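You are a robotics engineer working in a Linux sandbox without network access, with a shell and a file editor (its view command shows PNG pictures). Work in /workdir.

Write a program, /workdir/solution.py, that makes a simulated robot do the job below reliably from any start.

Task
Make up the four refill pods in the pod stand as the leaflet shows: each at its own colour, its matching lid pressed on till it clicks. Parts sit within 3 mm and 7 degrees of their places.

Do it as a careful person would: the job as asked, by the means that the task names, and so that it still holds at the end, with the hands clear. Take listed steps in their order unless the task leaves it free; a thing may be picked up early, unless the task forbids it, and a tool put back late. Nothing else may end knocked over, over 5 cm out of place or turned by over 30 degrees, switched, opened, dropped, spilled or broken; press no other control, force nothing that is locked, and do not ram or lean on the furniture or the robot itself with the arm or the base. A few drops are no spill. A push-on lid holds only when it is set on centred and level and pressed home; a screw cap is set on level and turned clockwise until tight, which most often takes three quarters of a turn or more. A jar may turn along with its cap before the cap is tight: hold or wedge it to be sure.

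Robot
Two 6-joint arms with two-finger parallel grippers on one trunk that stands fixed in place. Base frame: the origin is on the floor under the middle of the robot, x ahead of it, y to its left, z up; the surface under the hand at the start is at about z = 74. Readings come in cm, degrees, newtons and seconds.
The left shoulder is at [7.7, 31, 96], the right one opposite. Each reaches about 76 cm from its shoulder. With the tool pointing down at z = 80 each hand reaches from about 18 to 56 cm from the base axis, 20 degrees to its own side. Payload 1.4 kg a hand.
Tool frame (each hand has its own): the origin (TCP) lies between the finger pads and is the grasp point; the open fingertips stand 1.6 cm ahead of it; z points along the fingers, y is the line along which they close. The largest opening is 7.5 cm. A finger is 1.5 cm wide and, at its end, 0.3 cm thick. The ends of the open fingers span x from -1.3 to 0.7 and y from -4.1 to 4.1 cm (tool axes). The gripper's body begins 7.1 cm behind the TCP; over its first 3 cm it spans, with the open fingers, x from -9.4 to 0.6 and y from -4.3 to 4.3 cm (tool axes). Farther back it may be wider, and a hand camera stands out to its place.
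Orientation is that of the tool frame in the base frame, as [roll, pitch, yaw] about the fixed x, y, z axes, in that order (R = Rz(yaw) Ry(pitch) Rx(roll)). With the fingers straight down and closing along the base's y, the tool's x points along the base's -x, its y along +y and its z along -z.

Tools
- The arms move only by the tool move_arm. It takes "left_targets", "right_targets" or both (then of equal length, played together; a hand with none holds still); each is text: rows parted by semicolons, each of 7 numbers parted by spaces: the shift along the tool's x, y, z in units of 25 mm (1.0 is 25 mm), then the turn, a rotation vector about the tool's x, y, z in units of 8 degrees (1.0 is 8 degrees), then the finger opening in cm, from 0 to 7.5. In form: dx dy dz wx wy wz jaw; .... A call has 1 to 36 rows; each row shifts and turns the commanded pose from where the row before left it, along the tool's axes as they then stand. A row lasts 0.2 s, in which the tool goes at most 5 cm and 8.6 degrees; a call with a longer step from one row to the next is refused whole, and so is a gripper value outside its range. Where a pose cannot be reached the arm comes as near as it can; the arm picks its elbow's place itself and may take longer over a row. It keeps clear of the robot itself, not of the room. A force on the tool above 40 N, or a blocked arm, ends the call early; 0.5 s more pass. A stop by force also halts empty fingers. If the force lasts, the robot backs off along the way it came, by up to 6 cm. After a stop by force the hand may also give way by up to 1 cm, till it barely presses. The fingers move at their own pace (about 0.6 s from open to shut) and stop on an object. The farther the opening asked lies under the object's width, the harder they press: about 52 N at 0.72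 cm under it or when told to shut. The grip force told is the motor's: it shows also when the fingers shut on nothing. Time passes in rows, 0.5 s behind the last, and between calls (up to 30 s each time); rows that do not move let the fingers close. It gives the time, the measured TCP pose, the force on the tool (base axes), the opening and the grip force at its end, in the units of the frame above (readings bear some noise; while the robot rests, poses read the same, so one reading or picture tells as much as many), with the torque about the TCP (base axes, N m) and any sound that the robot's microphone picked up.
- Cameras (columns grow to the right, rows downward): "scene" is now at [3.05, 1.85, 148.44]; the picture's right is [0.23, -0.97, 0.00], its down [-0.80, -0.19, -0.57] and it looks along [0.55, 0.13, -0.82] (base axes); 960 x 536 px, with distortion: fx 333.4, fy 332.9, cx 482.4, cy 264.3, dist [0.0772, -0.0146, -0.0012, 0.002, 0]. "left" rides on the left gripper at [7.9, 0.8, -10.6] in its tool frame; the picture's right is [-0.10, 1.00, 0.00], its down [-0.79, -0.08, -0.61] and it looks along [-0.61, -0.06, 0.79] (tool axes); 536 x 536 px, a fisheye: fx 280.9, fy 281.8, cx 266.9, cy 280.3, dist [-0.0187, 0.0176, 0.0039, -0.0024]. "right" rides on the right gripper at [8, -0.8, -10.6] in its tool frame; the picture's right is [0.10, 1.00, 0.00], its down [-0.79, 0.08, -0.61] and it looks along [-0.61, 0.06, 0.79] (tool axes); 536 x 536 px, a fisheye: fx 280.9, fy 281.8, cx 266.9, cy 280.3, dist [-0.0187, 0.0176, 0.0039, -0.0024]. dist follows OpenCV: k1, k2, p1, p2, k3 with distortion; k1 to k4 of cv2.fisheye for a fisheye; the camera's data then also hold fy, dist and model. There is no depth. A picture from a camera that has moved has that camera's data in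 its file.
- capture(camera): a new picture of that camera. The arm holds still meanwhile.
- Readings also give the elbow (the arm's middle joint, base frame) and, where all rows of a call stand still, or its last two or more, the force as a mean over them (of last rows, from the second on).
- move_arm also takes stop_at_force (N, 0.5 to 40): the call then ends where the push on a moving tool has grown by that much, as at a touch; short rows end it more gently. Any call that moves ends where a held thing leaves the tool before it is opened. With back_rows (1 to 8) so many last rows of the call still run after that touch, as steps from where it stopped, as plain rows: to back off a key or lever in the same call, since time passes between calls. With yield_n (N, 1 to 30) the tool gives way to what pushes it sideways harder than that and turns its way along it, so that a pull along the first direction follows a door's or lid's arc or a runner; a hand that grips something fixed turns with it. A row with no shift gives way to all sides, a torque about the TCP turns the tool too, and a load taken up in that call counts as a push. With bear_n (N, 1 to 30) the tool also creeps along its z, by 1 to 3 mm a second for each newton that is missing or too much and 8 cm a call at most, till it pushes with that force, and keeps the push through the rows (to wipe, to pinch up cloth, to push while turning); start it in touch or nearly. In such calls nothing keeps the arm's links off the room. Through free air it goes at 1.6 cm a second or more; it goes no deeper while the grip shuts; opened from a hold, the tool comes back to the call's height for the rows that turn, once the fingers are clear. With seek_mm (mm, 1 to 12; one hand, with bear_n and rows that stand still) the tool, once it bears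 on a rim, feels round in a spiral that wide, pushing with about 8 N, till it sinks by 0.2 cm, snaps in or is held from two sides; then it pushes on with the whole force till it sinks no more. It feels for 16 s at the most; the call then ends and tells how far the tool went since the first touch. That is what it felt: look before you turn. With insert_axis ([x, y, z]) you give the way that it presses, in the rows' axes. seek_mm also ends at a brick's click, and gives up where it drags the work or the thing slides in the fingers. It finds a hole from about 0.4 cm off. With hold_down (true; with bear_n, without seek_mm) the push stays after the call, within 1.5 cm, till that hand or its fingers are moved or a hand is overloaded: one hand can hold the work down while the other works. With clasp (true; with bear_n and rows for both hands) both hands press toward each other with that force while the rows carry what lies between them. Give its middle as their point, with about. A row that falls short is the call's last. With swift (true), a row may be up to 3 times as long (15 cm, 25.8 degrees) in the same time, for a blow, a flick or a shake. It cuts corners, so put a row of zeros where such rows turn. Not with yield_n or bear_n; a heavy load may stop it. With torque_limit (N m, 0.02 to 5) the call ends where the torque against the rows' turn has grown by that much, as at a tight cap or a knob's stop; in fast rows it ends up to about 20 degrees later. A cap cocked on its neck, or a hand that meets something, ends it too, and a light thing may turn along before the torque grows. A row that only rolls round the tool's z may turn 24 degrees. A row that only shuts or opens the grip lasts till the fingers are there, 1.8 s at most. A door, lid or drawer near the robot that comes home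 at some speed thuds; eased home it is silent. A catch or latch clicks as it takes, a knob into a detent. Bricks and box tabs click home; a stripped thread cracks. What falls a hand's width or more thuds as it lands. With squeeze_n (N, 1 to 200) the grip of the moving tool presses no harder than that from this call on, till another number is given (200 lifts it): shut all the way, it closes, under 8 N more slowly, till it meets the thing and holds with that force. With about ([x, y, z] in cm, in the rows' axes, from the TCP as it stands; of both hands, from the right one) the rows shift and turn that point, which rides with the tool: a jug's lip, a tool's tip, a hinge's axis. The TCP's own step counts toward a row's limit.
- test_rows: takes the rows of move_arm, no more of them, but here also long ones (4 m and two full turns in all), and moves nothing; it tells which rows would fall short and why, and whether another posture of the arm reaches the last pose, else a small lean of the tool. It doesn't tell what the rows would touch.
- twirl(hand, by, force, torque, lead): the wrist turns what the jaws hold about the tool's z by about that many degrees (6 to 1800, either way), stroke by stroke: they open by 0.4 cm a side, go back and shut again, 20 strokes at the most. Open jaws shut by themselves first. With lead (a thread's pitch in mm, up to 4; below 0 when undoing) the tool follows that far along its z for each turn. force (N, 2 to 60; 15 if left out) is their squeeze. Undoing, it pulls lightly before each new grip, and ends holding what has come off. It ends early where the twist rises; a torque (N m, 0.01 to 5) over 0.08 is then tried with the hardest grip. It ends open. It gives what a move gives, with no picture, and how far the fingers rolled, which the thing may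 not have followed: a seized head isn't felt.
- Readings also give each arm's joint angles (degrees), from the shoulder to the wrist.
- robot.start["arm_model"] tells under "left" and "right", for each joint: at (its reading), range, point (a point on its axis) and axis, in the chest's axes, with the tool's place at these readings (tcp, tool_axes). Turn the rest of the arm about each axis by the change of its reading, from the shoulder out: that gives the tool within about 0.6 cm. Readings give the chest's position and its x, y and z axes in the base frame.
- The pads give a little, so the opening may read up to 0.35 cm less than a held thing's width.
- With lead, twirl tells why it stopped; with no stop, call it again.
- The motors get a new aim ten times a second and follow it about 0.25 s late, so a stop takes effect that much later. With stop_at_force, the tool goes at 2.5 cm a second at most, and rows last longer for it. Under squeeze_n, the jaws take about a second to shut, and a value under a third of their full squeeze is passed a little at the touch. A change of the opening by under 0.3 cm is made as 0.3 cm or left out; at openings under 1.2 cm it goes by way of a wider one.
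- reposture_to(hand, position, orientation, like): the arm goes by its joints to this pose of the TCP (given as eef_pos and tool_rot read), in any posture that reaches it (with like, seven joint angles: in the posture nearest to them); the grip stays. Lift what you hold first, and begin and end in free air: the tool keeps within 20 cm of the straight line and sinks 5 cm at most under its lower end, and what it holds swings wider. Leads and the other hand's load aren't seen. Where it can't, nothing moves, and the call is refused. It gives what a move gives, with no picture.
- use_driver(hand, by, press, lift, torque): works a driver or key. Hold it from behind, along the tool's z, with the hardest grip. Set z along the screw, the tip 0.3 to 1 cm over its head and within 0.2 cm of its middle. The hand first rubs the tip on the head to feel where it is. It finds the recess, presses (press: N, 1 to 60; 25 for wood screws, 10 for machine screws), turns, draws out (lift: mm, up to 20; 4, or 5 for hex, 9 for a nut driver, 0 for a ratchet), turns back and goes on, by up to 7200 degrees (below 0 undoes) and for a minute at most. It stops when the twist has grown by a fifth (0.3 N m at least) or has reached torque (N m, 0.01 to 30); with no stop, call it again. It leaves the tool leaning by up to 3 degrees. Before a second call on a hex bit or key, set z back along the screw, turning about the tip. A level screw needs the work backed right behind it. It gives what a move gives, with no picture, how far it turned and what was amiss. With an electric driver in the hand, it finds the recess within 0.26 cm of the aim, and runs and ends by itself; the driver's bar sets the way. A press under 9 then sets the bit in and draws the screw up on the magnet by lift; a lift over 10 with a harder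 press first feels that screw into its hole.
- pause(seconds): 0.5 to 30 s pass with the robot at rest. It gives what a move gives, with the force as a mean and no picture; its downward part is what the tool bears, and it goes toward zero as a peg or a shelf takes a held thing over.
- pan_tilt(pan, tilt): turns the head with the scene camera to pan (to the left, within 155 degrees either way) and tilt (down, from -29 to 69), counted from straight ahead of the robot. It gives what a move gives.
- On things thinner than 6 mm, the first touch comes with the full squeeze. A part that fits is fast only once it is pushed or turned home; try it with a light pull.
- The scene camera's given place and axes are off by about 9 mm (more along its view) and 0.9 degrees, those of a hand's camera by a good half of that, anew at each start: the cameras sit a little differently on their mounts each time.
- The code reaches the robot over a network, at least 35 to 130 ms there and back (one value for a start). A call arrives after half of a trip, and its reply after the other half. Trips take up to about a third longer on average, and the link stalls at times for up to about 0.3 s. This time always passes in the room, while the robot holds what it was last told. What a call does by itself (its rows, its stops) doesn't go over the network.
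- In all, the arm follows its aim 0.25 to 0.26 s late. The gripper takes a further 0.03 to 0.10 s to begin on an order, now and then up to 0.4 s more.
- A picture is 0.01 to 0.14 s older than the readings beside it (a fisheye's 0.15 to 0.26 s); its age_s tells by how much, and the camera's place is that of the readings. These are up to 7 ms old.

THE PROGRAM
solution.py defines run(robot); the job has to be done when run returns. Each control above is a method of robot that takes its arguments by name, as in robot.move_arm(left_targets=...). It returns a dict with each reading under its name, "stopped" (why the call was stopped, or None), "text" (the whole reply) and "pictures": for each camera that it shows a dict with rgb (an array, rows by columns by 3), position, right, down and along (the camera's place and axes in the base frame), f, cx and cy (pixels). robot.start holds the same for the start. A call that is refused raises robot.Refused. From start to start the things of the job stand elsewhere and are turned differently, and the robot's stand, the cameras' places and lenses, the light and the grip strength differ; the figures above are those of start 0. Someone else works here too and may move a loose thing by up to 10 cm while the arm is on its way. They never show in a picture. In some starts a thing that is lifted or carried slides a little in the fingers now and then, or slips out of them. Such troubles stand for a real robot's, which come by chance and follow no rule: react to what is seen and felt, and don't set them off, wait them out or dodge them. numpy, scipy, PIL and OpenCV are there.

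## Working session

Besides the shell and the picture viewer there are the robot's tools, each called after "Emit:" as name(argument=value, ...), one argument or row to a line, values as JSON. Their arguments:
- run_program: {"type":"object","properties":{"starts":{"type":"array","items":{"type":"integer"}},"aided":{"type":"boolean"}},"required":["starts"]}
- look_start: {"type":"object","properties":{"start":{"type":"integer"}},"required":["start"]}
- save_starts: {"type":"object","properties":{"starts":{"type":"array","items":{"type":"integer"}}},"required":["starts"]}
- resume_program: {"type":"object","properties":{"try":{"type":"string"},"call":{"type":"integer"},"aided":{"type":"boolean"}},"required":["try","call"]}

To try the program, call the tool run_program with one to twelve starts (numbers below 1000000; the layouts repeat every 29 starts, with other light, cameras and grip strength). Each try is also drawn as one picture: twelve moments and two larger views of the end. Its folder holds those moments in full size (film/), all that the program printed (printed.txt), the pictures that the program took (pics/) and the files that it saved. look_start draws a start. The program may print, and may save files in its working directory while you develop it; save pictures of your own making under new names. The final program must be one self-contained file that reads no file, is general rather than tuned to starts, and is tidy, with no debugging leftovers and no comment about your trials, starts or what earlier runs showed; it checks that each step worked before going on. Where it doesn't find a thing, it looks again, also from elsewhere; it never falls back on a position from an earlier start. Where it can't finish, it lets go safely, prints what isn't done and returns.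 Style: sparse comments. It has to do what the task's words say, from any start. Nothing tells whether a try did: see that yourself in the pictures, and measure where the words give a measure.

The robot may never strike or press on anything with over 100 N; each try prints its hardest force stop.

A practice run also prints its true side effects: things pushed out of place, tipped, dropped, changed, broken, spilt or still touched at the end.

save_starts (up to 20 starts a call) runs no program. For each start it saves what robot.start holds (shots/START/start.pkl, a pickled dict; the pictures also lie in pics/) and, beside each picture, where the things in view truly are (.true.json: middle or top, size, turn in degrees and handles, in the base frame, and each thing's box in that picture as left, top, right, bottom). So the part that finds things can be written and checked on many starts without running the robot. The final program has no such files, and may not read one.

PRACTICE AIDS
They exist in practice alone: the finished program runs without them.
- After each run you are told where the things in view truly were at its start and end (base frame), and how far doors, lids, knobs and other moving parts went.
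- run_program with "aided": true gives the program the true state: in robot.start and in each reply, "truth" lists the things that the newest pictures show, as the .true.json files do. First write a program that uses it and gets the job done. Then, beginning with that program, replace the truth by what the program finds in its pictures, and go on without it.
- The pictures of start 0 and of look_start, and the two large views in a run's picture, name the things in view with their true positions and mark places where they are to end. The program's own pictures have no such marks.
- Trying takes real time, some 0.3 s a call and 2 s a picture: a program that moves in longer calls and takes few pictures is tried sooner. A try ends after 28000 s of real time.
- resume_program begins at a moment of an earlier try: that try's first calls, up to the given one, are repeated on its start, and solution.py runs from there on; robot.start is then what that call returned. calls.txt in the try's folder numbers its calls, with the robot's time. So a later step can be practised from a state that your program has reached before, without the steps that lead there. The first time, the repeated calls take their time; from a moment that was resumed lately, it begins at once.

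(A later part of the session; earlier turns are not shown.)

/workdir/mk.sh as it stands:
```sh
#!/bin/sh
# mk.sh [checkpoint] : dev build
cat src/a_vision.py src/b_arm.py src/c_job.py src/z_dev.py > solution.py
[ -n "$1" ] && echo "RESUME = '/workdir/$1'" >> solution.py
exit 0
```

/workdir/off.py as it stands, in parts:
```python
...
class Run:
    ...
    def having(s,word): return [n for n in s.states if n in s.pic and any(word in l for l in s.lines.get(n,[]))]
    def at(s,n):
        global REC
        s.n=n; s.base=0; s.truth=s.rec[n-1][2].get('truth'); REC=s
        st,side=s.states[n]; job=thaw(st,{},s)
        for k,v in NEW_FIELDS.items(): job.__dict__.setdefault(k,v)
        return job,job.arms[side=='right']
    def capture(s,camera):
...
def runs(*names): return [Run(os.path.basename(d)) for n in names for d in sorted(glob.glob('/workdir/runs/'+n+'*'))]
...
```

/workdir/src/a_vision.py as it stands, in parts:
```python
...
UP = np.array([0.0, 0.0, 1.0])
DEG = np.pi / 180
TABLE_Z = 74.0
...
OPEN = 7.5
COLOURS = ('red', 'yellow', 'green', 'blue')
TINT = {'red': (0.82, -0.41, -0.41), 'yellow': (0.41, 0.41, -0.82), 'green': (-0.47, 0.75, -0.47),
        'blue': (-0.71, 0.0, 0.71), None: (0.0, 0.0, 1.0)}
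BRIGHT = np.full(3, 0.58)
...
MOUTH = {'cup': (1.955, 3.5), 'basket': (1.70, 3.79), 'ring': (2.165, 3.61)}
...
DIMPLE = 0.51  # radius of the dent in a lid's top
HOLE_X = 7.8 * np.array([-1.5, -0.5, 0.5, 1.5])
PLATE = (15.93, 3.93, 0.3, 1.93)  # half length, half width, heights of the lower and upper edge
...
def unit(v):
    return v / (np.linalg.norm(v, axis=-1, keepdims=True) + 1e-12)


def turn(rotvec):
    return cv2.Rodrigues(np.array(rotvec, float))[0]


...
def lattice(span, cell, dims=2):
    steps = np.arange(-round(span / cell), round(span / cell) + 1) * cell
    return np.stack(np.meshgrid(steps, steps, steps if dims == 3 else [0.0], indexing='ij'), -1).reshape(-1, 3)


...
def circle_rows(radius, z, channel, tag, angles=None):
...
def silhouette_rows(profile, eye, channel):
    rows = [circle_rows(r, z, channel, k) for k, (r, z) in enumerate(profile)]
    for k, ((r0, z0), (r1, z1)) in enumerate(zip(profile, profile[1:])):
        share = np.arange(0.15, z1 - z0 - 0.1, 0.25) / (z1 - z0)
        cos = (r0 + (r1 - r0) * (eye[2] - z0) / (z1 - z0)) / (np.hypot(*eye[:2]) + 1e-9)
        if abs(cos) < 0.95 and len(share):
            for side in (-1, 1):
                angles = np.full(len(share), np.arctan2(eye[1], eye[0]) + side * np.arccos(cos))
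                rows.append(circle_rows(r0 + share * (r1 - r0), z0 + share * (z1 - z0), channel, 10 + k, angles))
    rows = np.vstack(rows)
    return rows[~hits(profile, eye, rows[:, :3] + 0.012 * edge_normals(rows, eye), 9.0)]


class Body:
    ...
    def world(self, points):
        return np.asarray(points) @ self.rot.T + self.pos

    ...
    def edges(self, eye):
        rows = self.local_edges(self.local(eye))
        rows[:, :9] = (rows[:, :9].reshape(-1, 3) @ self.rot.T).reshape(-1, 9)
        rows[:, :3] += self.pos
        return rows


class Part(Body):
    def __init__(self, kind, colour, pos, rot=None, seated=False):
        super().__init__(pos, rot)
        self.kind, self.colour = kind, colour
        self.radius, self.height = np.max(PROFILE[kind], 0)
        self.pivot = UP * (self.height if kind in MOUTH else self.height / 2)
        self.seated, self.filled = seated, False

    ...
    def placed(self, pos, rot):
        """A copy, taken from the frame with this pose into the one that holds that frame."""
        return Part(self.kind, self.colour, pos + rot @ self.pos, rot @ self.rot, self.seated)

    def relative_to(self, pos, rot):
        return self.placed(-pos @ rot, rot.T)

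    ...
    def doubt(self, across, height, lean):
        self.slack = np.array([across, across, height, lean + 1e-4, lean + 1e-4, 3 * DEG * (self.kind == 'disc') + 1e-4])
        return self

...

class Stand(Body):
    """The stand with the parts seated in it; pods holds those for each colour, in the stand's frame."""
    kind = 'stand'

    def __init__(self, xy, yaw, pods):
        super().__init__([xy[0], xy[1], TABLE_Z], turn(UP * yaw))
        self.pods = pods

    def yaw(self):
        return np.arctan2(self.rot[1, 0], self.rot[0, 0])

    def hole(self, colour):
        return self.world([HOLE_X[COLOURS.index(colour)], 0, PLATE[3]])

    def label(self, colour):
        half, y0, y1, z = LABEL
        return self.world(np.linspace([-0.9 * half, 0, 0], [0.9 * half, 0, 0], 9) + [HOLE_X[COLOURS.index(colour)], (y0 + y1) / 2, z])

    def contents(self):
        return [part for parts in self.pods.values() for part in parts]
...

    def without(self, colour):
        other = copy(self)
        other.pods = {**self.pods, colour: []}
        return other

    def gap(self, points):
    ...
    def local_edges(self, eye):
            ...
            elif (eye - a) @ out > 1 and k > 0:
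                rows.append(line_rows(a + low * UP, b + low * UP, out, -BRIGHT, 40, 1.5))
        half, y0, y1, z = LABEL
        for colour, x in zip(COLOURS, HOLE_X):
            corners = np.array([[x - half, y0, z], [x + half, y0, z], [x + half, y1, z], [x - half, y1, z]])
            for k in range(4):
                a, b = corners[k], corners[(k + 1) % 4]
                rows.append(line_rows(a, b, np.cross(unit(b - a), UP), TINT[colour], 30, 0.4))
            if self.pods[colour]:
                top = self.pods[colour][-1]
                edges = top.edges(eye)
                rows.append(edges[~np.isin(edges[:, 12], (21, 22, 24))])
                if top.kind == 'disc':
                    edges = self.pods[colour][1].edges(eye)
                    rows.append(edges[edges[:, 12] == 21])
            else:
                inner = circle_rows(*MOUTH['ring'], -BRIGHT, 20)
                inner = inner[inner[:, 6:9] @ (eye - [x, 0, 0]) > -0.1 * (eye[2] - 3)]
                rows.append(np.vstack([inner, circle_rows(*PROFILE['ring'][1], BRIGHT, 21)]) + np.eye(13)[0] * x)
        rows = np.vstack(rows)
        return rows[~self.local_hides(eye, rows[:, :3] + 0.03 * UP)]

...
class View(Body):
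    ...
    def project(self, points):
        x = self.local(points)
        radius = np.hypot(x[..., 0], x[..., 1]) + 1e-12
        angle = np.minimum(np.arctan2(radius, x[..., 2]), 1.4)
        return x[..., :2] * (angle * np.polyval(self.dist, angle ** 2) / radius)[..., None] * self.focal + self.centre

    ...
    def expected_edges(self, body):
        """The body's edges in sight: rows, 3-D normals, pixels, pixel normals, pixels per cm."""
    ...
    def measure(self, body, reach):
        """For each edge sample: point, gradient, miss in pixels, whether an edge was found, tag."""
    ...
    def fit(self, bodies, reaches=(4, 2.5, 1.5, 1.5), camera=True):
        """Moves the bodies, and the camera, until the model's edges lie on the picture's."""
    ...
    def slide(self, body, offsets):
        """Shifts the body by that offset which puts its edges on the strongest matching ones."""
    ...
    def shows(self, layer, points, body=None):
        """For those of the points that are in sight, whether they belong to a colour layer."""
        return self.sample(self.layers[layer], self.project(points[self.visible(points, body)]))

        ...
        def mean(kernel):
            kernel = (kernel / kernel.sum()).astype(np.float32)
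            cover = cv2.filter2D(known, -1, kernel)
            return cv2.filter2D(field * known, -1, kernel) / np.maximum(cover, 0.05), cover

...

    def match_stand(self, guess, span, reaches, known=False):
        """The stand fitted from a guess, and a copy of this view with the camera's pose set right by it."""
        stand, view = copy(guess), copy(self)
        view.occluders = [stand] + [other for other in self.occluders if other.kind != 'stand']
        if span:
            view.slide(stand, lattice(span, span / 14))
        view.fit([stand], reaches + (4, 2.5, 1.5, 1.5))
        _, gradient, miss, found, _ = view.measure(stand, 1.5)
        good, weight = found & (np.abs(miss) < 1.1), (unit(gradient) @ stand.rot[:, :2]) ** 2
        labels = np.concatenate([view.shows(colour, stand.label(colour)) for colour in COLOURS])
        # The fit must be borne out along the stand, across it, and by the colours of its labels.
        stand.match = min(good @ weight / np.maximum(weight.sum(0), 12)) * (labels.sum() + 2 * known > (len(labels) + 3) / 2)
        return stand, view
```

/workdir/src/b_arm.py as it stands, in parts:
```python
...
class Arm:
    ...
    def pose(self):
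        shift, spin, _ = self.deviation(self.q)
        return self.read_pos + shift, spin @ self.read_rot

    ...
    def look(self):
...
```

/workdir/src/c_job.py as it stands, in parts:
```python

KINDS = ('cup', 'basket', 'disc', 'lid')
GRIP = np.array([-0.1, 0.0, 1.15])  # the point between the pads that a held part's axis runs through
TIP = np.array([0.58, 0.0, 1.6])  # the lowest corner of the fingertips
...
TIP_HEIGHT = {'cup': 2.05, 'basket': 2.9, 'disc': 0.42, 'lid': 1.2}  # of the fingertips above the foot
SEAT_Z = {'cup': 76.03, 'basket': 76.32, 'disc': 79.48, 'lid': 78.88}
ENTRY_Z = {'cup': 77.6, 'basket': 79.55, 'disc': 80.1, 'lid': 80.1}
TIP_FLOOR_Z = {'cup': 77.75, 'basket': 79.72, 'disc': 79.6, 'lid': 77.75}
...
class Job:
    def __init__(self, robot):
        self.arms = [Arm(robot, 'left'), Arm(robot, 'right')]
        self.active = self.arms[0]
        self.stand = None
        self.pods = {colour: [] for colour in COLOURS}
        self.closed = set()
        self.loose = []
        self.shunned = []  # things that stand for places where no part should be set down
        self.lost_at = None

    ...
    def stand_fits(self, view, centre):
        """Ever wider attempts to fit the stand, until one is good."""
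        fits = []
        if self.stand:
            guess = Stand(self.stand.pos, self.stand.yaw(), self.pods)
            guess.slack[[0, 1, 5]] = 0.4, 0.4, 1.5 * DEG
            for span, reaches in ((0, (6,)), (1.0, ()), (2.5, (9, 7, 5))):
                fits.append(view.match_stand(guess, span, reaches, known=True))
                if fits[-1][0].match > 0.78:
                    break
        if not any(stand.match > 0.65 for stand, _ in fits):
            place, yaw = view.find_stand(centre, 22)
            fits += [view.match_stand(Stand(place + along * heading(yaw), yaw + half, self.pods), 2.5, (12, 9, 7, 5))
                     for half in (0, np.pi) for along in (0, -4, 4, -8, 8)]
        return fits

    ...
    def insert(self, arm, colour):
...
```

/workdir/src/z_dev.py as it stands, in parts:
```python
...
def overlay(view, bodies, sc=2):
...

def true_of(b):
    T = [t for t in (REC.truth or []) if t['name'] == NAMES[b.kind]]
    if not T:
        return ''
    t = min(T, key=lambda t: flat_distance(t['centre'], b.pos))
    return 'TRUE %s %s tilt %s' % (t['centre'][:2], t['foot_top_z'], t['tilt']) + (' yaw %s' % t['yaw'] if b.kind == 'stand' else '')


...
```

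```bash
cd /workdir && sed -n 275,310p runs/011_start6/debug.txt | cut -c1-200; echo; sed -n 235,275p runs/011_start11/debug.txt | cut -c1-200; echo; sed -n 188,212p runs/011_start9/debug.txt | cut -c1-200
```

```text
#319 settle [-0.09  0.11  0.16] F [-1.2  0.9  4.8] w 5.05
#322 stand [41.35 22.04 73.99] 11.99 m 0.79 280 moved [-0.    0.    0.09] [-0.36  0.26 -0.01]
#322 pod green lid [44.92 23.03 79.11] lean [-2.44 -0.51] m 0.77 82 moved [-0.26  0.09  0.22] TRUE [45.4, 23.0] [78.9, 81.3] tilt 0
#324 settle [ 0.01 -0.11  0.06] F [-1.2  0.8  0. ] w 0.0
#325 settle [ 0.05 -0.11  0.04] F [ 1.  -1.  12.3] w 0.0
#326 settle [ 0.09 -0.11 -0.08] F [ 1.7  0.  15.8] w 0.0
   #327 ['heard: snap']
#327 settle [ 0.06 -0.11 -0.24] F [ 0.3  0.4 22. ] w 0.0

#328 PLAN right yellow lid [50.28 -3.39 74.34] -> [28.  8. 74.] tilt 12.0 swing 0.0 t 573.7
#331 parts right moved [-0.01 -0.02 -0.03] [ 0.03 -0.13  0.03] | yellow lid 50.6 -3.6 74.46 m0.98
#332 settle [0.1  0.13 0.14] F [0.9 0.4 0.6] w 6.29
#333 settle [-0.04  0.02 -0.08] F [-0.5 -0.2 -0.7] w 6.29
#334 grip 4.87 10.3
#336 held yellow lid [28.11  8.22 79.08] lean [ 0.23 -0.65] m 0.88 77 moved [ 0.1   0.15 -0.13] TRUE [28.1, 8.6] [78.9, 81.3] tilt 0
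#338 settle [-0.07 -0.    0.07] F [ 0.7 -0.3  7.1] w 4.87

#340 PLAN left yellow lid [28.  8. 74.] -> yellow tilt 8.0 swing 0.0 t 596.7
#343 parts left moved [-0.   -0.02 -0.08] [0.17 0.14 0.  ] | yellow lid 27.5 8.1 74.25 m0.98
#344 settle [-0.16 -0.06 -0.19] F [ 0.2 -0.7  0.8] w 6.42
#345 settle [-0.05  0.04 -0.04] F [-0.1  0.9  0.2] w 6.42
#346 grip 4.84 11.5
#348 stand [41.37 22.11 73.99] 12.05 m 0.55 176 moved [-0.   -0.    0.06] [-0.27 -0.41 -0.  ]
#350 stand [41.39 22.22 74.01] 12.07 m 0.71 253 moved [ 0.   -0.01 -0.08] [-0.18 -0.27 -0.01]
#352 stand [41.36 22.1  74.  ] 12.0 m 0.57 179 moved [0.   0.01 0.05] [-0.29 -0.39  0.01]
#352 held yellow lid [37.45 21.1  82.  ] lean [-0.8   0.33] m 0.97 79 moved [ 0.04  0.   -0.08] TRUE [38.1, 21.2] [81.7, 84.1] tilt 0
#352 pod yellow cup [37.44 21.37 76.03] lean [ 0.02 -0.02] m 0.6 20 moved [-0.07  0.04 -0.  ] TRUE [37.9, 21.6] [76.0, 79.5] tilt 0
#352 pod basket [37.59 21.39 76.32] lean [ 0.02 -0.03] m 0.44 25 moved [0.12 0.06 0.01] TRUE [37.9, 21.5] [76.3, 80.1] tilt 0
#354 settle [-0.   -0.02 -0.02] F [-1.9 -0.1  0. ] w 5.02
#355 settle [0.11 0.04 0.17] F [-0.3  0.8  1. ] w 5.02
#356 settle [0.29 0.06 0.26] F [ 0.8 -0.8 10.9] w 5.02
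#359 stand [41.44 22.23 74.  ] 12.12 m 0.49 258 moved [-0.   -0.01  0.01] [-0.14 -0.44 -0.01]
#361 stand [41.39 22.22 74.  ] 11.99 m 0.54 287 moved [0.01 0.   0.04] [-0.01 -0.04  0.  ]
#362 TROUBLE the lid does not sit right
#364 parts left moved [-0. -0.  0.] [ 0. -0. -0.] | 
#367 parts right moved [-0.02 -0.   -0.04] [ 0.07  0.01 -0.03] | red lid 43.7 -26.5 74.46 m0.86

   #261 ['heard: snap']
#261 settle [-0.04  0.   -0.51] F [-3.   0.8 19.2] w 0.0

#262 PLAN left yellow lid [50.56 -2.39 74.43] -> yellow tilt 20.0 swing 0.0 t 454.7
#264 parts left moved [-0.    0.   -0.04] [ 0.29  0.29 -0.  ] | yellow lid 51.4 -2.6 74.49 m0.98; green lid 43.8 -10.1 74.44 m0.91
#265 settle [-0.04  0.13 -0.16] F [-1.8  1.9  0.2] w 6.48
#266 settle [-0.04 -0.06 -0.  ] F [-2.4  1.5  0.8] w 6.48
#267 grip 4.8 12.5
#269 stand [44.1  19.43 74.  ] 168.71 m 0.52 241 moved [ 0.   -0.    0.03] [-0.01 -0.08  0.  ]
#271 stand [44.05 19.44 74.01] 168.61 m 0.86 395 moved [ 0.01  0.   -0.11] [ 0.05 -0.22  0.01]
#273 stand [44.11 19.62 73.99] 169.02 m 0.51 250 moved [-0.   -0.    0.05] [ 0.02 -0.07 -0.  ]
#275 stand [44.08 19.47 74.01] 168.75 m 0.85 389 moved [ 0.   -0.   -0.07] [ 0.02 -0.23 -0.01]
#277 stand [44.16 19.62 73.99] 168.92 m 0.55 248 moved [ 0.   -0.    0.09] [ 0.01 -0.07 -0.  ]
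#279 stand [44.11 19.53 74.01] 168.87 m 0.86 399 moved [ 0.   -0.   -0.08] [ 0.   -0.14 -0.01]
#281 stand [44.13 19.57 73.99] 168.89 m 0.51 248 moved [ 0.   -0.    0.06] [-0.06 -0.04  0.  ]
#283 stand [44.05 19.49 74.01] 168.72 m 0.87 400 moved [ 0.01  0.   -0.09] [ 0.07 -0.23  0.01]
#285 stand [44.11 19.63 73.99] 168.96 m 0.54 245 moved [ 0.   -0.    0.07] [-0.   -0.06 -0.  ]
#287 stand [44.1  19.44 74.  ] 168.75 m 0.86 394 moved [-0.    0.   -0.04] [ 0.01 -0.21 -0.  ]
#287 TROUBLE the yellow lid could not be lined up
#289 stand [44.12 19.58 73.99] 168.91 m 0.55 242 moved [ 0.01 -0.    0.07] [-0.05 -0.05  0.  ]
#289 held yellow lid [47.59 18.73 81.73] lean [-0.41  0.34] m 0.62 78 moved [-0.09  0.05 -0.13] TRUE [47.0, 19.1] [81.3, 83.9] tilt 2
#289 held yellow lid [47.69 18.7  81.54] lean [ 1.04 -0.11] m 0.94 79 moved [ 0.04  0.01 -0.33] TRUE [47.0, 19.1] [81.3, 83.9] tilt 2
#289 pod yellow cup [47.81 18.85 76.04] lean [0.01 0.  ] m 0.85 20 moved [-0.05  0.02  0.  ] TRUE [46.8, 19.3] [76.0, 79.5] tilt 0
#289 pod basket [47.94 18.81 76.33] lean [-0.   -0.01] m 0.65 26 moved [ 0.1  -0.07  0.01] TRUE [46.9, 19.3] [76.3, 80.1] tilt 0
#291 settle [-0.03  0.01 -0.02] F [ 0.4 -0.7  0.3] w 4.98
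#292 settle [ 0.   -0.    0.05] F [-0.1 -0.4  0.1] w 4.98
#293 settle [0.22 0.02 0.31] F [-1.5 -0.4  9.2] w 4.99
#294 TROUBLE the yellow lid did not go in
#296 stand [44.06 19.52 73.99] 168.76 m 0.68 248 moved [0.   0.   0.08] [ 0.04 -0.07  0.  ]
#296 held yellow lid [47.79 18.9  81.91] lean [ 0.87 -1.03] m 0.35 79 moved [-0.04  0.03  0.  ] TRUE [47.1, 19.3] [81.2, 84.7] tilt 10
#296 held yellow lid [47.6  18.92 81.91] lean [ 8.56 -3.28] m 0.87 79 moved [-0.06  0.01 -0.02] TRUE [47.1, 19.3] [81.2, 84.7] tilt 10
#296 pod yellow cup [47.72 18.78 76.04] lean [0.01 0.01] m 0.88 25 moved [-0.03  0.01  0.01] TRUE [46.8, 19.3] [76.0, 79.5] tilt 0
#296 pod basket [47.83 18.71 76.32] lean [ 0.   -0.01] m 0.57 42 moved [-0.05 -0.03 -0.01] TRUE [46.8, 19.4] [76.3, 80.1] tilt 0
#298 stand [44.1  19.53 74.  ] 168.89 m 0.58 246 moved [-0.   -0.   -0.02] [ 0.04  0.03 -0.01]
#298 held yellow lid [47.69 18.79 81.22] lean [ 0.61 -0.21] m 0.91 80 moved [ 0.02  0.01 -0.02] TRUE [46.9, 19.2] [81.0, 83.6] tilt 2
#298 pod yellow cup [47.7  18.84 76.06] lean [0.   0.01] m 0.81 26 moved [-0.05  0.04  0.01] TRUE [46.8, 19.3] [76.0, 79.5] tilt 0
#298 pod basket [47.83 18.71 76.33] lean [-0.01 -0.01] m 0.33 30 moved [-0.09 -0.05 -0.01] TRUE [46.8, 19.4] [76.3, 80.1] tilt 0
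#299 settle [ 0.03 -0.02  0.19] F [-0.1  0.5  0.6] w 4.99
#300 settle [-0.03 -0.02 -0.04] F [ 0.4 -0.5  0.7] w 4.99
#301 settle [ 0.11 -0.    0.23] F [-0.9  0.2  5.5] w 4.99
#304 stand [44.09 19.49 74.  ] 168.84 m 0.55 300 moved [ 0.    0.   -0.02] [0.   0.01 0.  ]

#209 settle [ 0.04 -0.12 -0.18] F [-2.1  0.3  0.4] w 2.56
#210 settle [0.01 0.02 0.02] F [-2.5 -0.4  1.8] w 2.56
#211 grip 1.08 16.2
#213 stand [42.48 13.69 74.01] -19.23 m 0.75 301 moved [ 0.55 -0.1  -0.34] [-0.69 -1.36  2.  ]
#213 held disc [31.95 17.46 80.64] lean [-1.32  0.68] m 0.73 45 moved [0.   0.02 0.06] TRUE [31.4, 17.4] [80.5, 81.8] tilt 1
#213 held disc [31.16 17.43 80.1 ] lean [0.13 1.75] m 0.28 64 moved [-0.77 -0.   -0.49] TRUE [31.4, 17.4] [80.5, 81.8] tilt 1
#213 pod red cup [31.43 17.47 76.05] lean [ 0.03 -0.03] m 0.96 24 moved [-0.04 -0.09  0.  ] TRUE [30.9, 17.6] [76.0, 79.5] tilt 0
#213 pod basket [31.53 17.56 76.34] lean [ 0.03 -0.03] m 0.7 50 moved [0. 0. 0.] TRUE [31.0, 17.6] [76.3, 80.1] tilt 0
#218 settle [ 0.01 -0.03 -0.05] F [-0.8 -1.2 -0.5] w 1.08
#219 settle [-0.05 -0.05  0.52] F [-0.4 -1.3  5.5] w 1.08
#220 TROUBLE the disc did not go in
#222 stand [42.47 13.73 74.  ] -18.64 m 0.74 321 moved [ 0.12 -0.09  0.02] [-0.29 -1.03  0.49]
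#222 held disc [31.56 17.41 81.5 ] lean [-0.19  0.08] m 0.64 44 moved [0.   0.   0.02] TRUE [30.8, 17.4] [81.2, 82.5] tilt 1
#222 held disc [32.28 16.98 81.06] lean [-2.66  3.57] m 0.17 72 moved [ 0.7  -0.4  -0.43] TRUE [30.8, 17.4] [81.2, 82.5] tilt 1
#222 pod red cup [31.43 17.41 76.04] lean [ 0.02 -0.03] m 0.92 25 moved [0.04 0.01 0.  ] TRUE [30.9, 17.6] [76.0, 79.5] tilt 0
#222 pod basket [31.46 17.53 76.33] lean [ 0.02 -0.03] m 0.8 55 moved [-0.02  0.04  0.  ] TRUE [30.9, 17.6] [76.3, 80.1] tilt 0
#228 settle [ 0.06  0.04 -0.01] F [-0.3  1.1 -0.1] w 1.08
#230 settle [-0.07 -0.04  0.15] F [-0.9 -2.9  3.6] w 1.08
#233 stand [42.61 13.65 74.02] -18.73 m 0.61 375 moved [-0.07  0.01 -0.25] [-0.35 -0.02  0.11]
#233 pod disc [31.52 17.46 79.5 ] lean [-0.61 -1.28] m 0.98 61 moved [-0.09 -0.02  0.01] TRUE [30.8, 17.5] [79.5, 80.7] tilt 0

#233 PLAN right blue lid [ 52.15 -23.57  74.43] -> [32.  0. 74.] tilt 8.0 swing 0.0 t None
#235 parts right moved [-0.02 -0.03  0.01] [0.12 0.02 0.08] | blue lid 51.2 -24.0 74.38 m0.89; green lid 44.9 -14.1 74.39 m0.81
#236 settle [0.16 0.13 0.02] F [ 0.9 -0.4  0.2] w 6.48
#238 settle [0.07 0.01 0.01] F [-1.7 -0.5  0.2] w 6.48
```

```bash
cd /workdir && cat > tmp/t18.py <<'EOF'
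# self-calibration of the lens per run, from all stand views, pods free
import sys; sys.path.insert(0,'/workdir')
from off import *
le=Stand.local_edges
def bare(self,eye):
    keep=self.pods
    e=le(self,eye)
    ok=np.isin(e[:,12],(30,40))
    for c,x in zip(COLOURS,HOLE_X):
        if not self.pods[c]: ok|=np.isin(e[:,12],(20,21))&(np.abs(e[:,0]-x)<2.8)
    return e[ok]
def prep(r,n):
    job,arm=r.at(n); v=job.look(arm)
    s,w=max(job.stand_fits(v,arm.pose()[0]),key=lambda f:f[0].match)
    w.cov=w.cov+np.diag([.5]*3+[2*DEG]*3)**2; w.moved=np.zeros(6); s.moved=np.zeros(6); s.slack=np.full(6,1e-4)
    return job,arm,s,w
def jac(w,s):
    Stand.local_edges=bare
    P,g,m,f,t=w.measure(s,1.5); rows,normal,uv,across,scale=w.expected_edges(s)
    Stand.local_edges=le
    d=(uv-w.centre); rr=np.linalg.norm(d/w.focal,axis=1)
    Ji=np.c_[(across*d).sum(1),across[:,0]*d[:,0]-across[:,1]*d[:,1],across,(across*d).sum(1)*rr**2]
    Jc=-np.hstack([g,np.cross(P-w.world(w.pivot),g)])
    return Ji[f],Jc[f],m[f]
for r in runs(*sys.argv[1:]):
    V=[prep(r,n) for n in r.having('stand')[::2]]
    V=[v for v in V if v[1].side=='left' and v[2].match>.3]
    x=np.zeros(5); base=V[0][3].focal.copy(),V[0][3].centre.copy(),V[0][3].dist.copy(); out=[]
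    for it in range(4):
        H=np.diag(1/np.array([.05,.02,10,10,.05])**2); b=-H@x; ms=[]; res=[]
        for job,arm,s,w in V:
            w.focal=base[0]*(1+x[0]+np.array([x[1],-x[1]])); w.centre=base[1]+x[2:4]; w.dist=base[2].copy(); w.dist[-2]+=x[4]
            Stand.local_edges=bare; w.fit([s],(3,2,1.5,1.5)); Stand.local_edges=le
            Ji,Jc,m=jac(w,s); W=1/(1+(m/.45)**2)/.6**2
            A=(Jc.T*W)@Jc+np.linalg.inv(w.cov); B=(Ji.T*W)@Jc
            H+=(Ji.T*W)@Ji-B@np.linalg.solve(A,B.T); b+=(Ji.T*W)@m-B@np.linalg.solve(A,(Jc.T*W)@m)
            ms.append(s.match); res.append(np.median(np.abs(m)))
        out.append('%.3f/%.3f'%(np.mean(ms),np.mean(res))); x=x+1.3*np.linalg.solve(H,b)
    print(r.name,len(V),base[0],base[1],'df%% %.2f asp%% %.2f dc %.1f %.1f dk %.3f'%(x[0]*100,x[1]*100,*x[2:]),'sd',np.sqrt(np.diag(np.linalg.inv(H)))*[100,100,1,1,1],out,flush=True)
EOF
time python3 tmp/t18.py 011_start6 011_start11 011_start12 011_start15 011_start9
```

```text
011_start6 34 [280.9 281.8] [266.9 280.3] df% 0.65 asp% -0.43 dc -0.2 3.2 dk 0.000 sd [0.27 0.09 0.73 0.86 0.  ] ['0.874/0.249', '0.872/0.255', '0.874/0.253', '0.872/0.249']
011_start11 25 [280.9 281.8] [266.9 280.3] df% 1.06 asp% -0.10 dc 1.4 4.1 dk -0.002 sd [0.26 0.11 0.57 1.04 0.  ] ['0.973/0.192', '0.971/0.187', '0.970/0.185', '0.969/0.185']
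011_start12 17 [280.9 281.8] [266.9 280.3] df% 0.26 asp% -0.06 dc 0.8 1.5 dk 0.002 sd [0.34 0.1  0.85 1.06 0.  ] ['0.985/0.133', '0.984/0.129', '0.983/0.128', '0.983/0.127']
011_start15 18 [280.9 281.8] [266.9 280.3] df% 0.60 asp% -0.12 dc 1.0 1.8 dk 0.000 sd [0.31 0.1  0.78 1.08 0.  ] ['0.983/0.136', '0.981/0.135', '0.982/0.132', '0.982/0.133']
011_start9 14 [280.9 281.8] [266.9 280.3] df% 0.04 asp% 0.04 dc 0.5 5.5 dk -0.002 sd [0.36 0.15 0.67 1.28 0.  ] ['0.960/0.231', '0.961/0.223', '0.961/0.219', '0.962/0.219']
real	2m50.197s
user	2m49.247s
sys	0m0.969s
```

```bash
cd /workdir && cat > tmp/t19.py <<'EOF'
import sys; sys.path.insert(0,'/workdir')
from off import *
le=Stand.local_edges
def bare(self,eye):
    e=le(self,eye); ok=np.isin(e[:,12],(30,40))
    for c,x in zip(COLOURS,HOLE_X):
        if not self.pods[c]: ok|=np.isin(e[:,12],(20,21))&(np.abs(e[:,0]-x)<2.8)
    return e[ok]
r=Run(sys.argv[1]); ims=[]
n=int(sys.argv[2])
for loose in (0,1):
    job,arm=r.at(n); v=job.look(arm)
    if loose: v.cov=v.cov+np.diag([.5]*3+[2*DEG]*3)**2; Stand.local_edges=bare
    g=Stand(job.stand.pos,job.stand.yaw(),job.pods); g.slack[[0,1,5]]=.4,.4,1.5*DEG
    s,w=v.match_stand(g,0,(6,6,6),True); print(s.match,s.pos,w.moved[:3],w.moved[3:]/DEG,np.sqrt(np.diag(w.moved_cov))/[1,1,1,DEG,DEG,DEG],'prior',np.sqrt(np.diag(v.cov))/[1,1,1,DEG,DEG,DEG])
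    Stand.local_edges=le
    P,g_,m,f,t=w.measure(s,1.5)
    print({int(k):(int((t==k).sum()),round(np.mean((f&(abs(m)<1.1))[t==k]),2)) for k in np.unique(t)})
    im=overlay(w,[s],3); uv=w.project(P)*3; a=np.maximum(uv.min(0)-30,0).astype(int) if not ims else a; b=(uv.max(0)+30).astype(int) if not ims else b
    ims.append(im[a[1]:b[1],a[0]:b[0]])
im=np.hstack(ims) if ims[0].shape[0]>ims[0].shape[1]*.9 else np.vstack(ims); k=min(1,1700/max(im.shape))
cv2.imwrite('/workdir/tmp/a.png',cv2.resize(im,None,fx=k,fy=k,interpolation=cv2.INTER_AREA))
EOF
python3 tmp/t19.py 011_start11 289
```

```text
0.5492615420699152 [44.12 19.57 73.99] [-0.   -0.01  0.07] [-0.05 -0.05 -0.  ] [0.09 0.09 0.02 0.09 0.08 0.31] prior [0.09 0.09 0.06 0.2  0.2  0.31]
{1: (3, np.float64(0.67)), 2: (22, np.float64(1.0)), 21: (64, np.float64(0.72)), 23: (23, np.float64(0.39)), 25: (4, np.float64(1.0)), 30: (62, np.float64(0.85)), 40: (64, np.float64(1.0))}
0.5808644140005473 [44.06 19.52 74.  ] [ 0.07 -0.12  0.06] [ 0.12 -0.11 -0.04] [0.32 0.32 0.03 0.61 0.16 1.2 ] prior [0.51 0.51 0.5  2.01 2.01 2.02]
{1: (3, np.float64(1.0)), 2: (22, np.float64(0.95)), 21: (63, np.float64(0.22)), 23: (23, np.float64(0.91)), 25: (3, np.float64(1.0)), 30: (63, np.float64(0.98)), 40: (64, np.float64(1.0))}
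```

View /workdir/tmp/a.png

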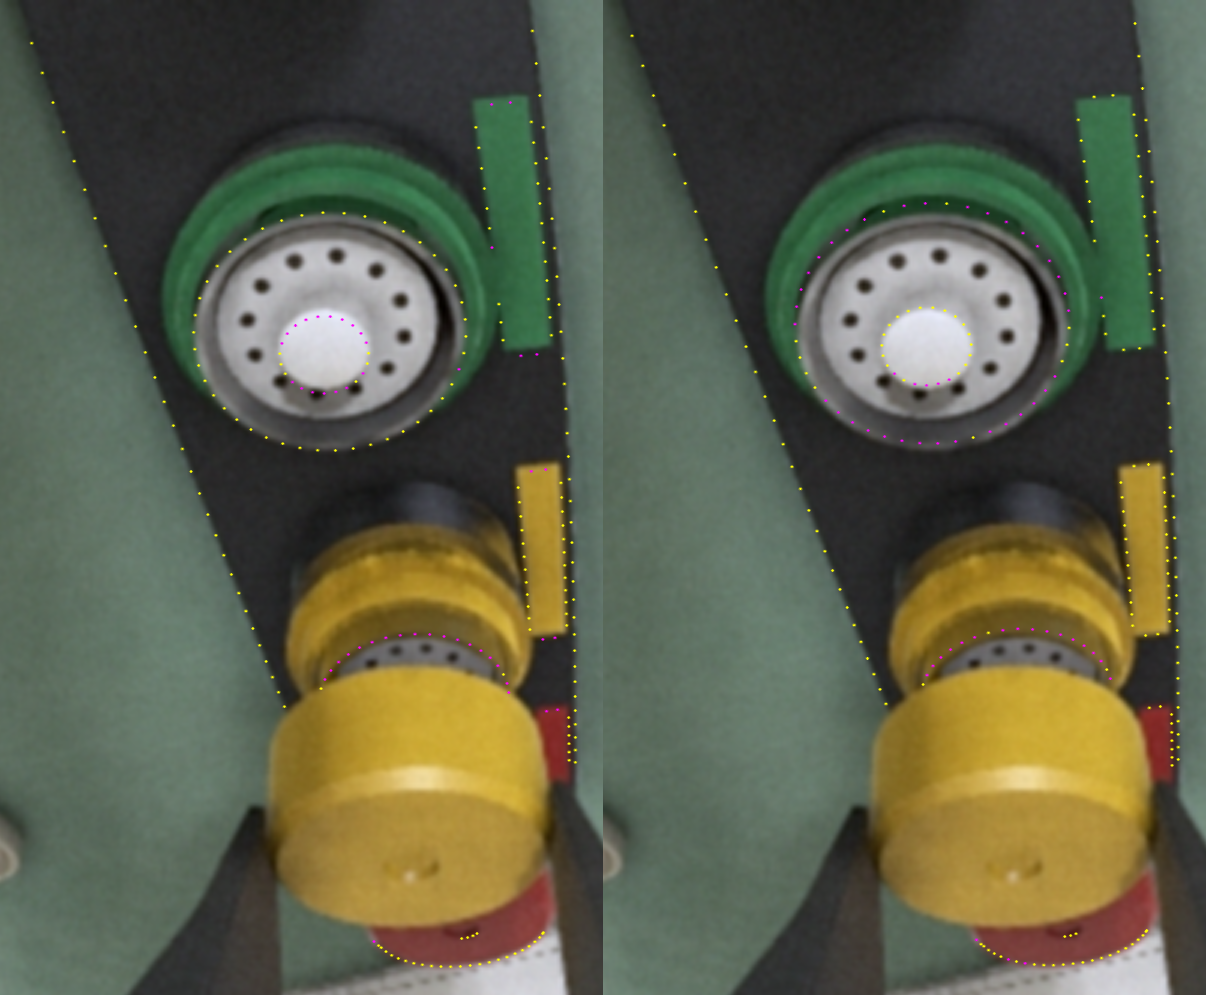

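```bash
cd /workdir && cp -r src src_011 && python3 - <<'EOF'
import re
p='src/a_vision.py'; s=open(p).read()
s=s.replace("""COLOURS = ('red', 'yellow', 'green', 'blue')
""","""COLOURS = ('red', 'yellow', 'green', 'blue')
KINDS = ('cup', 'basket', 'disc', 'lid')
""")
s=s.replace("""HOLE_X = 7.8""","""SEAT_Z = {'cup': 76.03, 'basket': 76.32, 'disc': 79.48, 'lid': 78.88}
HOLE_X = 7.8""")
old=s[s.index("class Stand(Body):"):s.index("    def yaw(self):")]
new='''class Stand(Body):
    """The stand with so many parts in each colour's pod; pods holds those parts in the stand's frame."""
    kind = 'stand'

    def __init__(self, xy, yaw, counts):
        super().__init__([xy[0], xy[1], TABLE_Z], turn(UP * yaw))
        self.counts, self.pods = dict(counts), {}
        for colour, x in zip(COLOURS, HOLE_X):
            self.pods[colour] = [Part(kind, colour, [x, 0, SEAT_Z[kind] - TABLE_Z], seated=True, filled=k + 1 < counts[colour])
                                 for k, kind in enumerate(KINDS[:counts[colour]])]

'''
s=s.replace(old,new)
s=s.replace('''    def __init__(self, kind, colour, pos, rot=None, seated=False):
        super().__init__(pos, rot)
        self.kind, self.colour = kind, colour
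''','''    def __init__(self, kind, colour, pos, rot=None, seated=False, filled=False):
        super().__init__(pos, rot)
        self.kind, self.colour = kind, colour if kind in ('cup', 'lid') else None
''')
s=s.replace("self.seated, self.filled = seated, False","self.seated, self.filled = seated, filled")
s=s.replace("rot @ self.rot, self.seated)","rot @ self.rot, self.seated, self.filled)")
s=s.replace('''    def without(self, colour):
        other = copy(self)
        other.pods = {**self.pods, colour: []}
        return other
''','''    def without(self, *colours):
        other = copy(self)
        other.pods = {colour: [] if colour in colours else parts for colour, parts in self.pods.items()}
        return other

    def landmarks(self):
        """The seated parts that show where each pod is: its lid, or else its cup and basket."""
        return [part for parts in self.pods.values() for part in parts[3:] or parts[:2]]
''')
old=s[s.index("            if self.pods[colour]:\n                top ="):s.index("                inner = circle_rows(*MOUTH['ring']")]
s=s.replace(old,"            if not self.counts[colour]:\n")
s=s.replace('''        rows = np.vstack(rows)
        return rows[~self.local_hides''','''        rows = np.vstack(rows + [part.edges(eye) for part in self.landmarks()])
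        return rows[~self.local_hides''')
old=s[s.index("    def match_stand("):]
new='''    def match_stand(self, guess, span, reaches, known=False):
        """The stand fitted from a guess, and a copy of this view with the camera's pose set right by it."""
        whole, view = copy(guess), copy(self)
        others = [other for other in self.occluders if other.kind != 'stand']
        view.occluders = [whole] + others
        if span:
            view.slide(whole, lattice(span, span / 14))
        view.fit([whole], reaches + (4, 2.5))
        # The pods have play in their holes, so they are fitted as things of their own in the end.
        stand = whole.without(*COLOURS)
        parts = {part: part.placed(whole.pos, whole.rot).doubt(0.08, 0.02, 0) for part in whole.landmarks()}
        bodies = [stand, *parts.values()]
        view.occluders = bodies + others
        view.fit(bodies, (3, 2, 1.5, 1.5))
        _, gradient, miss, found, _ = map(np.concatenate, zip(*[view.measure(body, 1.5) for body in bodies]))
        good, weight = found & (np.abs(miss) < 1.1), (unit(gradient) @ stand.rot[:, :2]) ** 2
        labels = np.concatenate([view.shows(colour, stand.label(colour)) for colour in COLOURS])
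        # The fit must be borne out along the stand, across it, and by the colours of its labels.
        stand.match = min(good @ weight / np.maximum(weight.sum(0), 12)) * (labels.sum() + 2 * known > (len(labels) + 3) / 2)
        found = {old: new.relative_to(stand.pos, stand.rot) for old, new in parts.items() if new.match > 0.6 and new.seen > 14}
        stand.pods = {colour: [found.get(part, part) for part in pod] for colour, pod in whole.pods.items()}
        view.bodies = bodies
        return stand, view
'''
s=s.replace(old,new)
open(p,'w').write(s)
p='src/c_job.py'; s=open(p).read()
s=s.replace("KINDS = ('cup', 'basket', 'disc', 'lid')\n","").replace("SEAT_Z = {'cup': 76.03, 'basket': 76.32, 'disc': 79.48, 'lid': 78.88}\n","")
s=s.replace("self.pods = {colour: [] for colour in COLOURS}","self.counts = dict.fromkeys(COLOURS, 0)")
s=s.replace("self.stand.yaw(), self.pods)","self.stand.yaw(), self.counts)").replace("yaw + half, self.pods)","yaw + half, self.counts)")
open(p,'w').write(s)
p='off.py'; s=open(p).read()
s=s.replace("        return job,job.arms","        if 'pods' in vars(job):\n            job.counts={c:len(p) for c,p in job.pods.items()}\n            if job.stand: job.stand=Stand(job.stand.pos,job.stand.yaw(),job.counts)\n        return job,job.arms")
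open(p,'w').write(s)
EOF
./mk.sh; cat > tmp/t20.py <<'EOF'
# per-tag statistics of the joint stand fit
import sys; sys.path.insert(0,'/workdir')
from off import *
import collections,time
S=collections.defaultdict(list)
for r in runs(*sys.argv[1:]):
    ms=[]; t0=time.time()
    for n in r.having('stand')[1::2]:
        job,arm=r.at(n); v=job.look(arm)
        g=Stand(job.stand.pos,job.stand.yaw(),job.counts); g.slack[[0,1,5]]=.4,.4,1.5*DEG
        s,w=v.match_stand(g,0,(6,),True); ms.append(s.match)
        if s.match<.5: continue
        for b in w.bodies[1:]:
            rows=w.expected_edges(b)[0]; P,gr,m,f,t=w.measure(b,1.5)
            side=rows[:,6:9]@unit((w.pos-b.pos)*[1,1,0]); sc=np.linalg.norm(gr,axis=1)
            for k in range(len(P)): S[(b.kind,b.filled,int(t[k]),'near' if side[k]>.45 else 'far' if side[k]<-.45 else 'side')].append((f[k]&(abs(m[k])<1.1),m[k]/sc[k]))
    print(r.name,np.percentile(ms,[0,10,50]),(time.time()-t0)/len(ms),flush=True)
for k in sorted(S):
    a=np.array(S[k]); 
    if len(a)>30: print(k,len(a),'good %.2f'%a[:,0].mean(),'res %.3f'%np.median(a[a[:,0]>0,1]))
EOF
time python3 tmp/t20.py 011_start6 011_start11 011_start12 011_start9 011_start14 011_start5
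```

```text
011_start6 [0.3  0.48 0.84] 0.666974334155812
011_start11 [0.2  0.85 0.91] 0.6196543025970459
011_start12 [0.88 0.93 0.96] 0.7372353374958038
011_start9 [0.84 0.84 0.89] 0.746994088677799
011_start14 [0.   0.49 0.95] 0.7171023593229406
011_start5 [0.65 0.85 0.9 ] 0.6381854712963104
('basket', False, 20, 'far') 676 good 0.99 res 0.001
('basket', False, 20, 'near') 236 good 1.00 res 0.014
('basket', False, 20, 'side') 732 good 0.98 res 0.006
('basket', False, 21, 'far') 60 good 0.97 res -0.017
('basket', False, 21, 'near') 1115 good 0.92 res 0.003
('basket', False, 21, 'side') 696 good 0.93 res -0.006
('basket', True, 20, 'far') 1135 good 0.87 res -0.007
('basket', True, 20, 'near') 650 good 0.57 res 0.014
('basket', True, 20, 'side') 1057 good 0.90 res 0.003
('basket', True, 21, 'far') 184 good 0.60 res -0.009
('basket', True, 21, 'near') 1544 good 0.92 res 0.001
('basket', True, 21, 'side') 935 good 0.89 res 0.001
('cup', False, 3, 'side') 418 good 0.83 res 0.013
('cup', False, 20, 'far') 646 good 0.97 res -0.003
('cup', False, 20, 'near') 464 good 1.00 res -0.003
('cup', False, 20, 'side') 715 good 0.99 res -0.004
('cup', True, 3, 'side') 1164 good 0.86 res 0.002
('cup', True, 5, 'side') 33 good 0.94 res 0.007
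('lid', False, 24, 'near') 193 good 0.90 res 0.033
real	1m26.336s
user	1m40.888s
sys	0m0.368s
```

```bash
cd /workdir && cat > tmp/t19.py <<'EOF'
import sys; sys.path.insert(0,'/workdir')
from off import *
r=Run(sys.argv[1]); ims=[]
for n in map(int,sys.argv[2:]):
    job,arm=r.at(n); v=job.look(arm)
    F=job.stand_fits(v,arm.pose()[0]); s,w=max(F,key=lambda f:f[0].match)
    print(n,[round(f[0].match,2) for f in F],s.pos,w.moved[:3],w.moved[3:]/DEG)
    for b in w.bodies:
        P,g_,m,f,t=w.measure(b,1.5)
        print('  ',b.kind,b.moved[:3],{int(k):(int((t==k).sum()),round(float(np.mean((f&(abs(m)<1.1))[t==k])),2)) for k in np.unique(t)})
    im=overlay(w,w.bodies,3); uv=w.project(w.measure(w.bodies[0],1.5)[0])*3; a=np.maximum(uv.min(0)-60,0).astype(int); b=(uv.max(0)+100).astype(int)
    im=im[a[1]:b[1],a[0]:b[0]]; ims.append(cv2.resize(im,None,fx=900/im.shape[0],fy=900/im.shape[0],interpolation=cv2.INTER_AREA))
im=np.hstack(ims); k=min(1,1800/max(im.shape))
cv2.imwrite('/workdir/tmp/a.png',cv2.resize(im,None,fx=k,fy=k,interpolation=cv2.INTER_AREA))
EOF
python3 tmp/t19.py 011_start11 289 304
```

```text
289 [np.float64(0.91)] [44.01 19.62 73.99] [0.03 0.01 0.05] [-0.07 -0.1  -0.  ]
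   stand [-0.09  0.18 -0.01] {3: (16, 0.69), 20: (53, 0.66), 21: (47, 0.62), 30: (59, 1.0), 40: (64, 1.0)}
   lid [-0.06  0.04 -0.01] {}
   cup [-0.05 -0.02  0.01] {3: (6, 0.83)}
   basket [ 0.1  -0.05  0.01] {20: (8, 0.75), 21: (10, 0.6)}
   cup [-0.03  0.01  0.  ] {3: (10, 0.6)}
   basket [ 0.03  0.01 -0.  ] {20: (37, 0.95), 21: (28, 0.96)}
   cup [0. 0. 0.] {}
   basket [0. 0. 0.] {}
304 [np.float64(0.95)] [44.06 19.51 73.97] [ 0.16 -0.02 -0.09] [ 0.02  0.17 -0.03]
   stand [-0.04 -0.02 -0.03] {3: (9, 0.89), 20: (31, 1.0), 21: (26, 0.96), 24: (26, 1.0), 30: (69, 0.96), 40: (68, 1.0)}
   lid [-0.19  0.06 -0.02] {24: (15, 1.0)}
   lid [-0.08 -0.01  0.06] {24: (11, 1.0)}
   cup [ 0.05 -0.02 -0.  ] {3: (9, 0.89)}
   basket [ 0.11 -0.02 -0.  ] {20: (31, 1.0), 21: (26, 0.96)}
   cup [0. 0. 0.] {}
   basket [0. 0. 0.] {}
```

View /workdir/tmp/a.png

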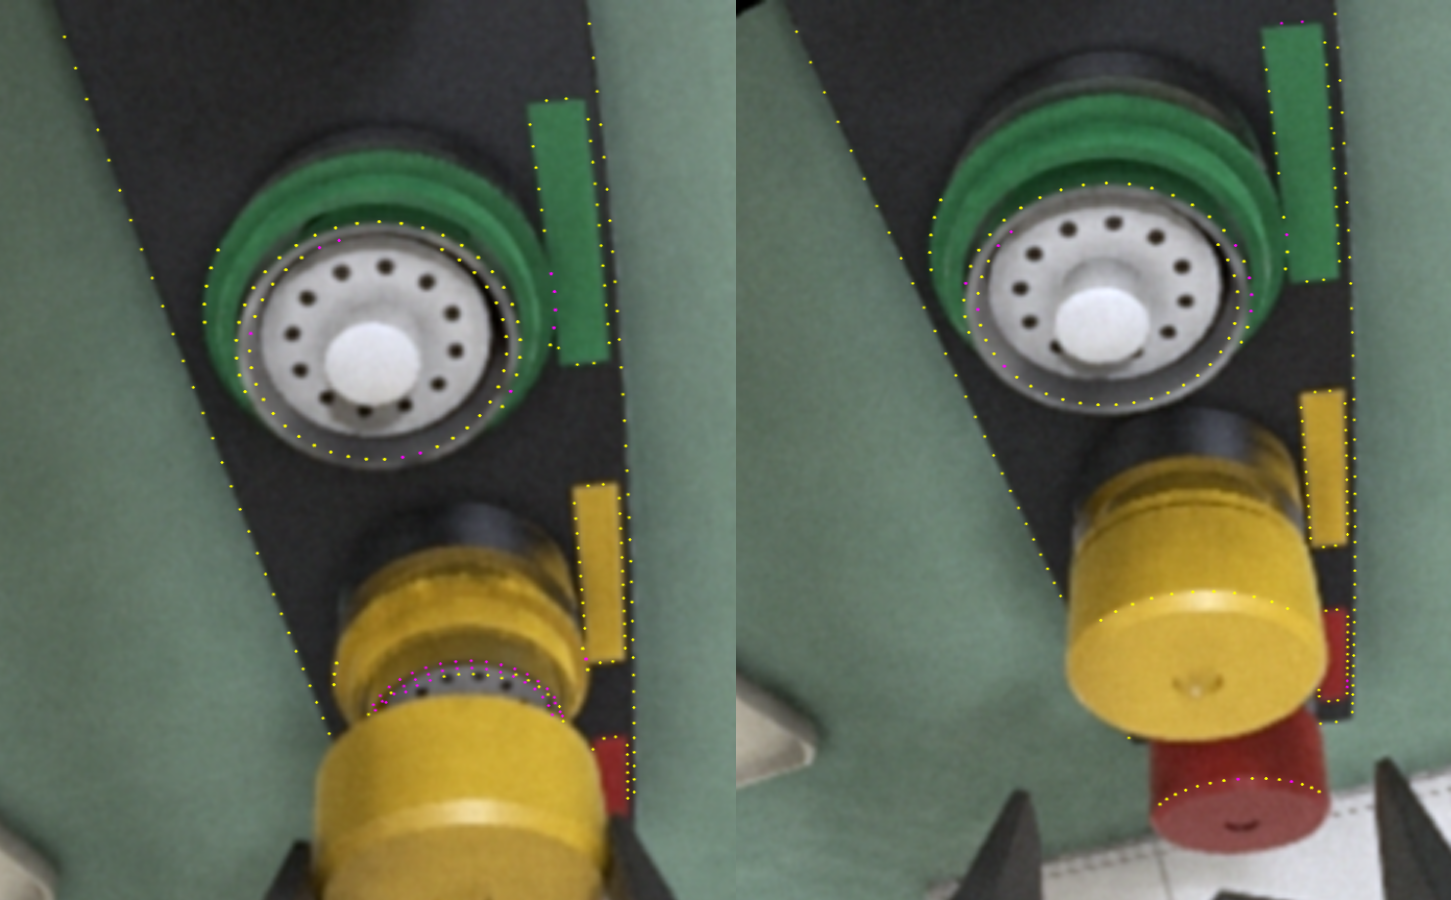

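```bash
cd /workdir && python3 - <<'EOF'
p='src/a_vision.py'; s=open(p).read()
old=s[s.index("        # The pods have play in their holes"):]
new='''        # The pods have play in their holes, so they are fitted as things of their own in the end.
        parts = {part: part.placed(whole.pos, whole.rot).doubt(0.08, 0.02, 0) for part in whole.landmarks()}
        bodies = [whole.without(*COLOURS), *parts.values()]
        view.occluders = bodies + others
        view.fit(bodies, (3, 2, 1.5, 1.5))
        stand = copy(bodies[0])
        parts = {old: new.relative_to(stand.pos, stand.rot) for old, new in parts.items() if new.match > 0.6 and new.seen > 14}
        stand.pods = {colour: [parts.get(part, part) for part in pod] for colour, pod in whole.pods.items()}
        _, gradient, miss, found, _ = map(np.concatenate, zip(*[view.measure(body, 1.5) for body in bodies]))
        good, weight = found & (np.abs(miss) < 1.1), (unit(gradient) @ stand.rot[:, :2]) ** 2
        labels = np.concatenate([view.shows(colour, stand.label(colour)) for colour in COLOURS])
        # The fit must be borne out along the stand, across it, and by the colours of its labels.
        stand.match = min(good @ weight / np.maximum(weight.sum(0), 12)) * (labels.sum() + 2 * known > (len(labels) + 3) / 2)
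        return stand, view
'''
s=s.replace(old,new); open(p,'w').write(s)
p='src/z_dev.py'; s=open(p).read()
s=s.replace("def true_of(b):","View.bodies = property(lambda v: [b for b in v.occluders if b.kind == 'stand' or b.seated])\n\n\ndef true_of(b):")
open(p,'w').write(s)
EOF
./mk.sh; time python3 tmp/t20.py 011_start6 011_start11 011_start12 011_start9 011_start14 011_start5
```

```text
011_start6 [0.3  0.48 0.84] 0.7595156080582562
011_start11 [0.2  0.85 0.91] 0.6951587677001954
011_start12 [0.88 0.93 0.96] 0.7404541224241257
011_start9 [0.84 0.84 0.89] 0.6348381042480469
011_start14 [0.   0.49 0.95] 0.978951187694774
011_start5 [0.65 0.85 0.9 ] 0.8831807523965836
('basket', False, 20, 'far') 676 good 0.99 res 0.001
('basket', False, 20, 'near') 1030 good 1.00 res 0.002
('basket', False, 20, 'side') 794 good 0.98 res 0.006
('basket', False, 21, 'far') 732 good 0.89 res 0.010
('basket', False, 21, 'near') 1115 good 0.92 res 0.003
('basket', False, 21, 'side') 917 good 0.92 res -0.002
('basket', True, 20, 'far') 1166 good 0.87 res -0.006
('basket', True, 20, 'near') 1409 good 0.49 res 0.009
('basket', True, 20, 'side') 1131 good 0.89 res 0.003
('basket', True, 21, 'far') 1237 good 0.78 res 0.013
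('basket', True, 21, 'near') 1567 good 0.92 res 0.001
('basket', True, 21, 'side') 1209 good 0.88 res 0.006
('cup', False, 2, 'side') 249 good 0.86 res 0.019
('cup', False, 3, 'far') 279 good 0.64 res -0.007
('cup', False, 3, 'side') 963 good 0.83 res 0.008
('cup', False, 5, 'far') 503 good 0.89 res 0.004
('cup', False, 5, 'side') 185 good 0.91 res 0.009
('cup', False, 12, 'side') 101 good 0.86 res 0.024
('cup', False, 20, 'far') 646 good 0.97 res -0.003
('cup', False, 20, 'near') 994 good 1.00 res -0.002
('cup', False, 20, 'side') 759 good 0.99 res -0.004
('cup', True, 2, 'side') 647 good 0.91 res 0.015
('cup', True, 3, 'far') 731 good 0.64 res 0.001
('cup', True, 3, 'side') 2624 good 0.87 res 0.002
('cup', True, 5, 'side') 231 good 0.96 res 0.007
('cup', True, 12, 'side') 249 good 0.88 res 0.013
('lid', False, 0, 'side') 282 good 0.82 res 0.035
('lid', False, 1, 'far') 340 good 0.94 res 0.019
('lid', False, 1, 'side') 537 good 0.95 res 0.004
('lid', False, 2, 'far') 495 good 0.97 res 0.013
('lid', False, 2, 'side') 32 good 1.00 res 0.016
('lid', False, 10, 'side') 682 good 0.88 res 0.020
('lid', False, 24, 'near') 565 good 0.79 res 0.031
('lid', False, 25, 'far') 237 good 0.83 res 0.015
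('lid', False, 25, 'side') 67 good 0.94 res 0.004
real	1m37.997s
user	1m51.189s
sys	0m0.389s
```

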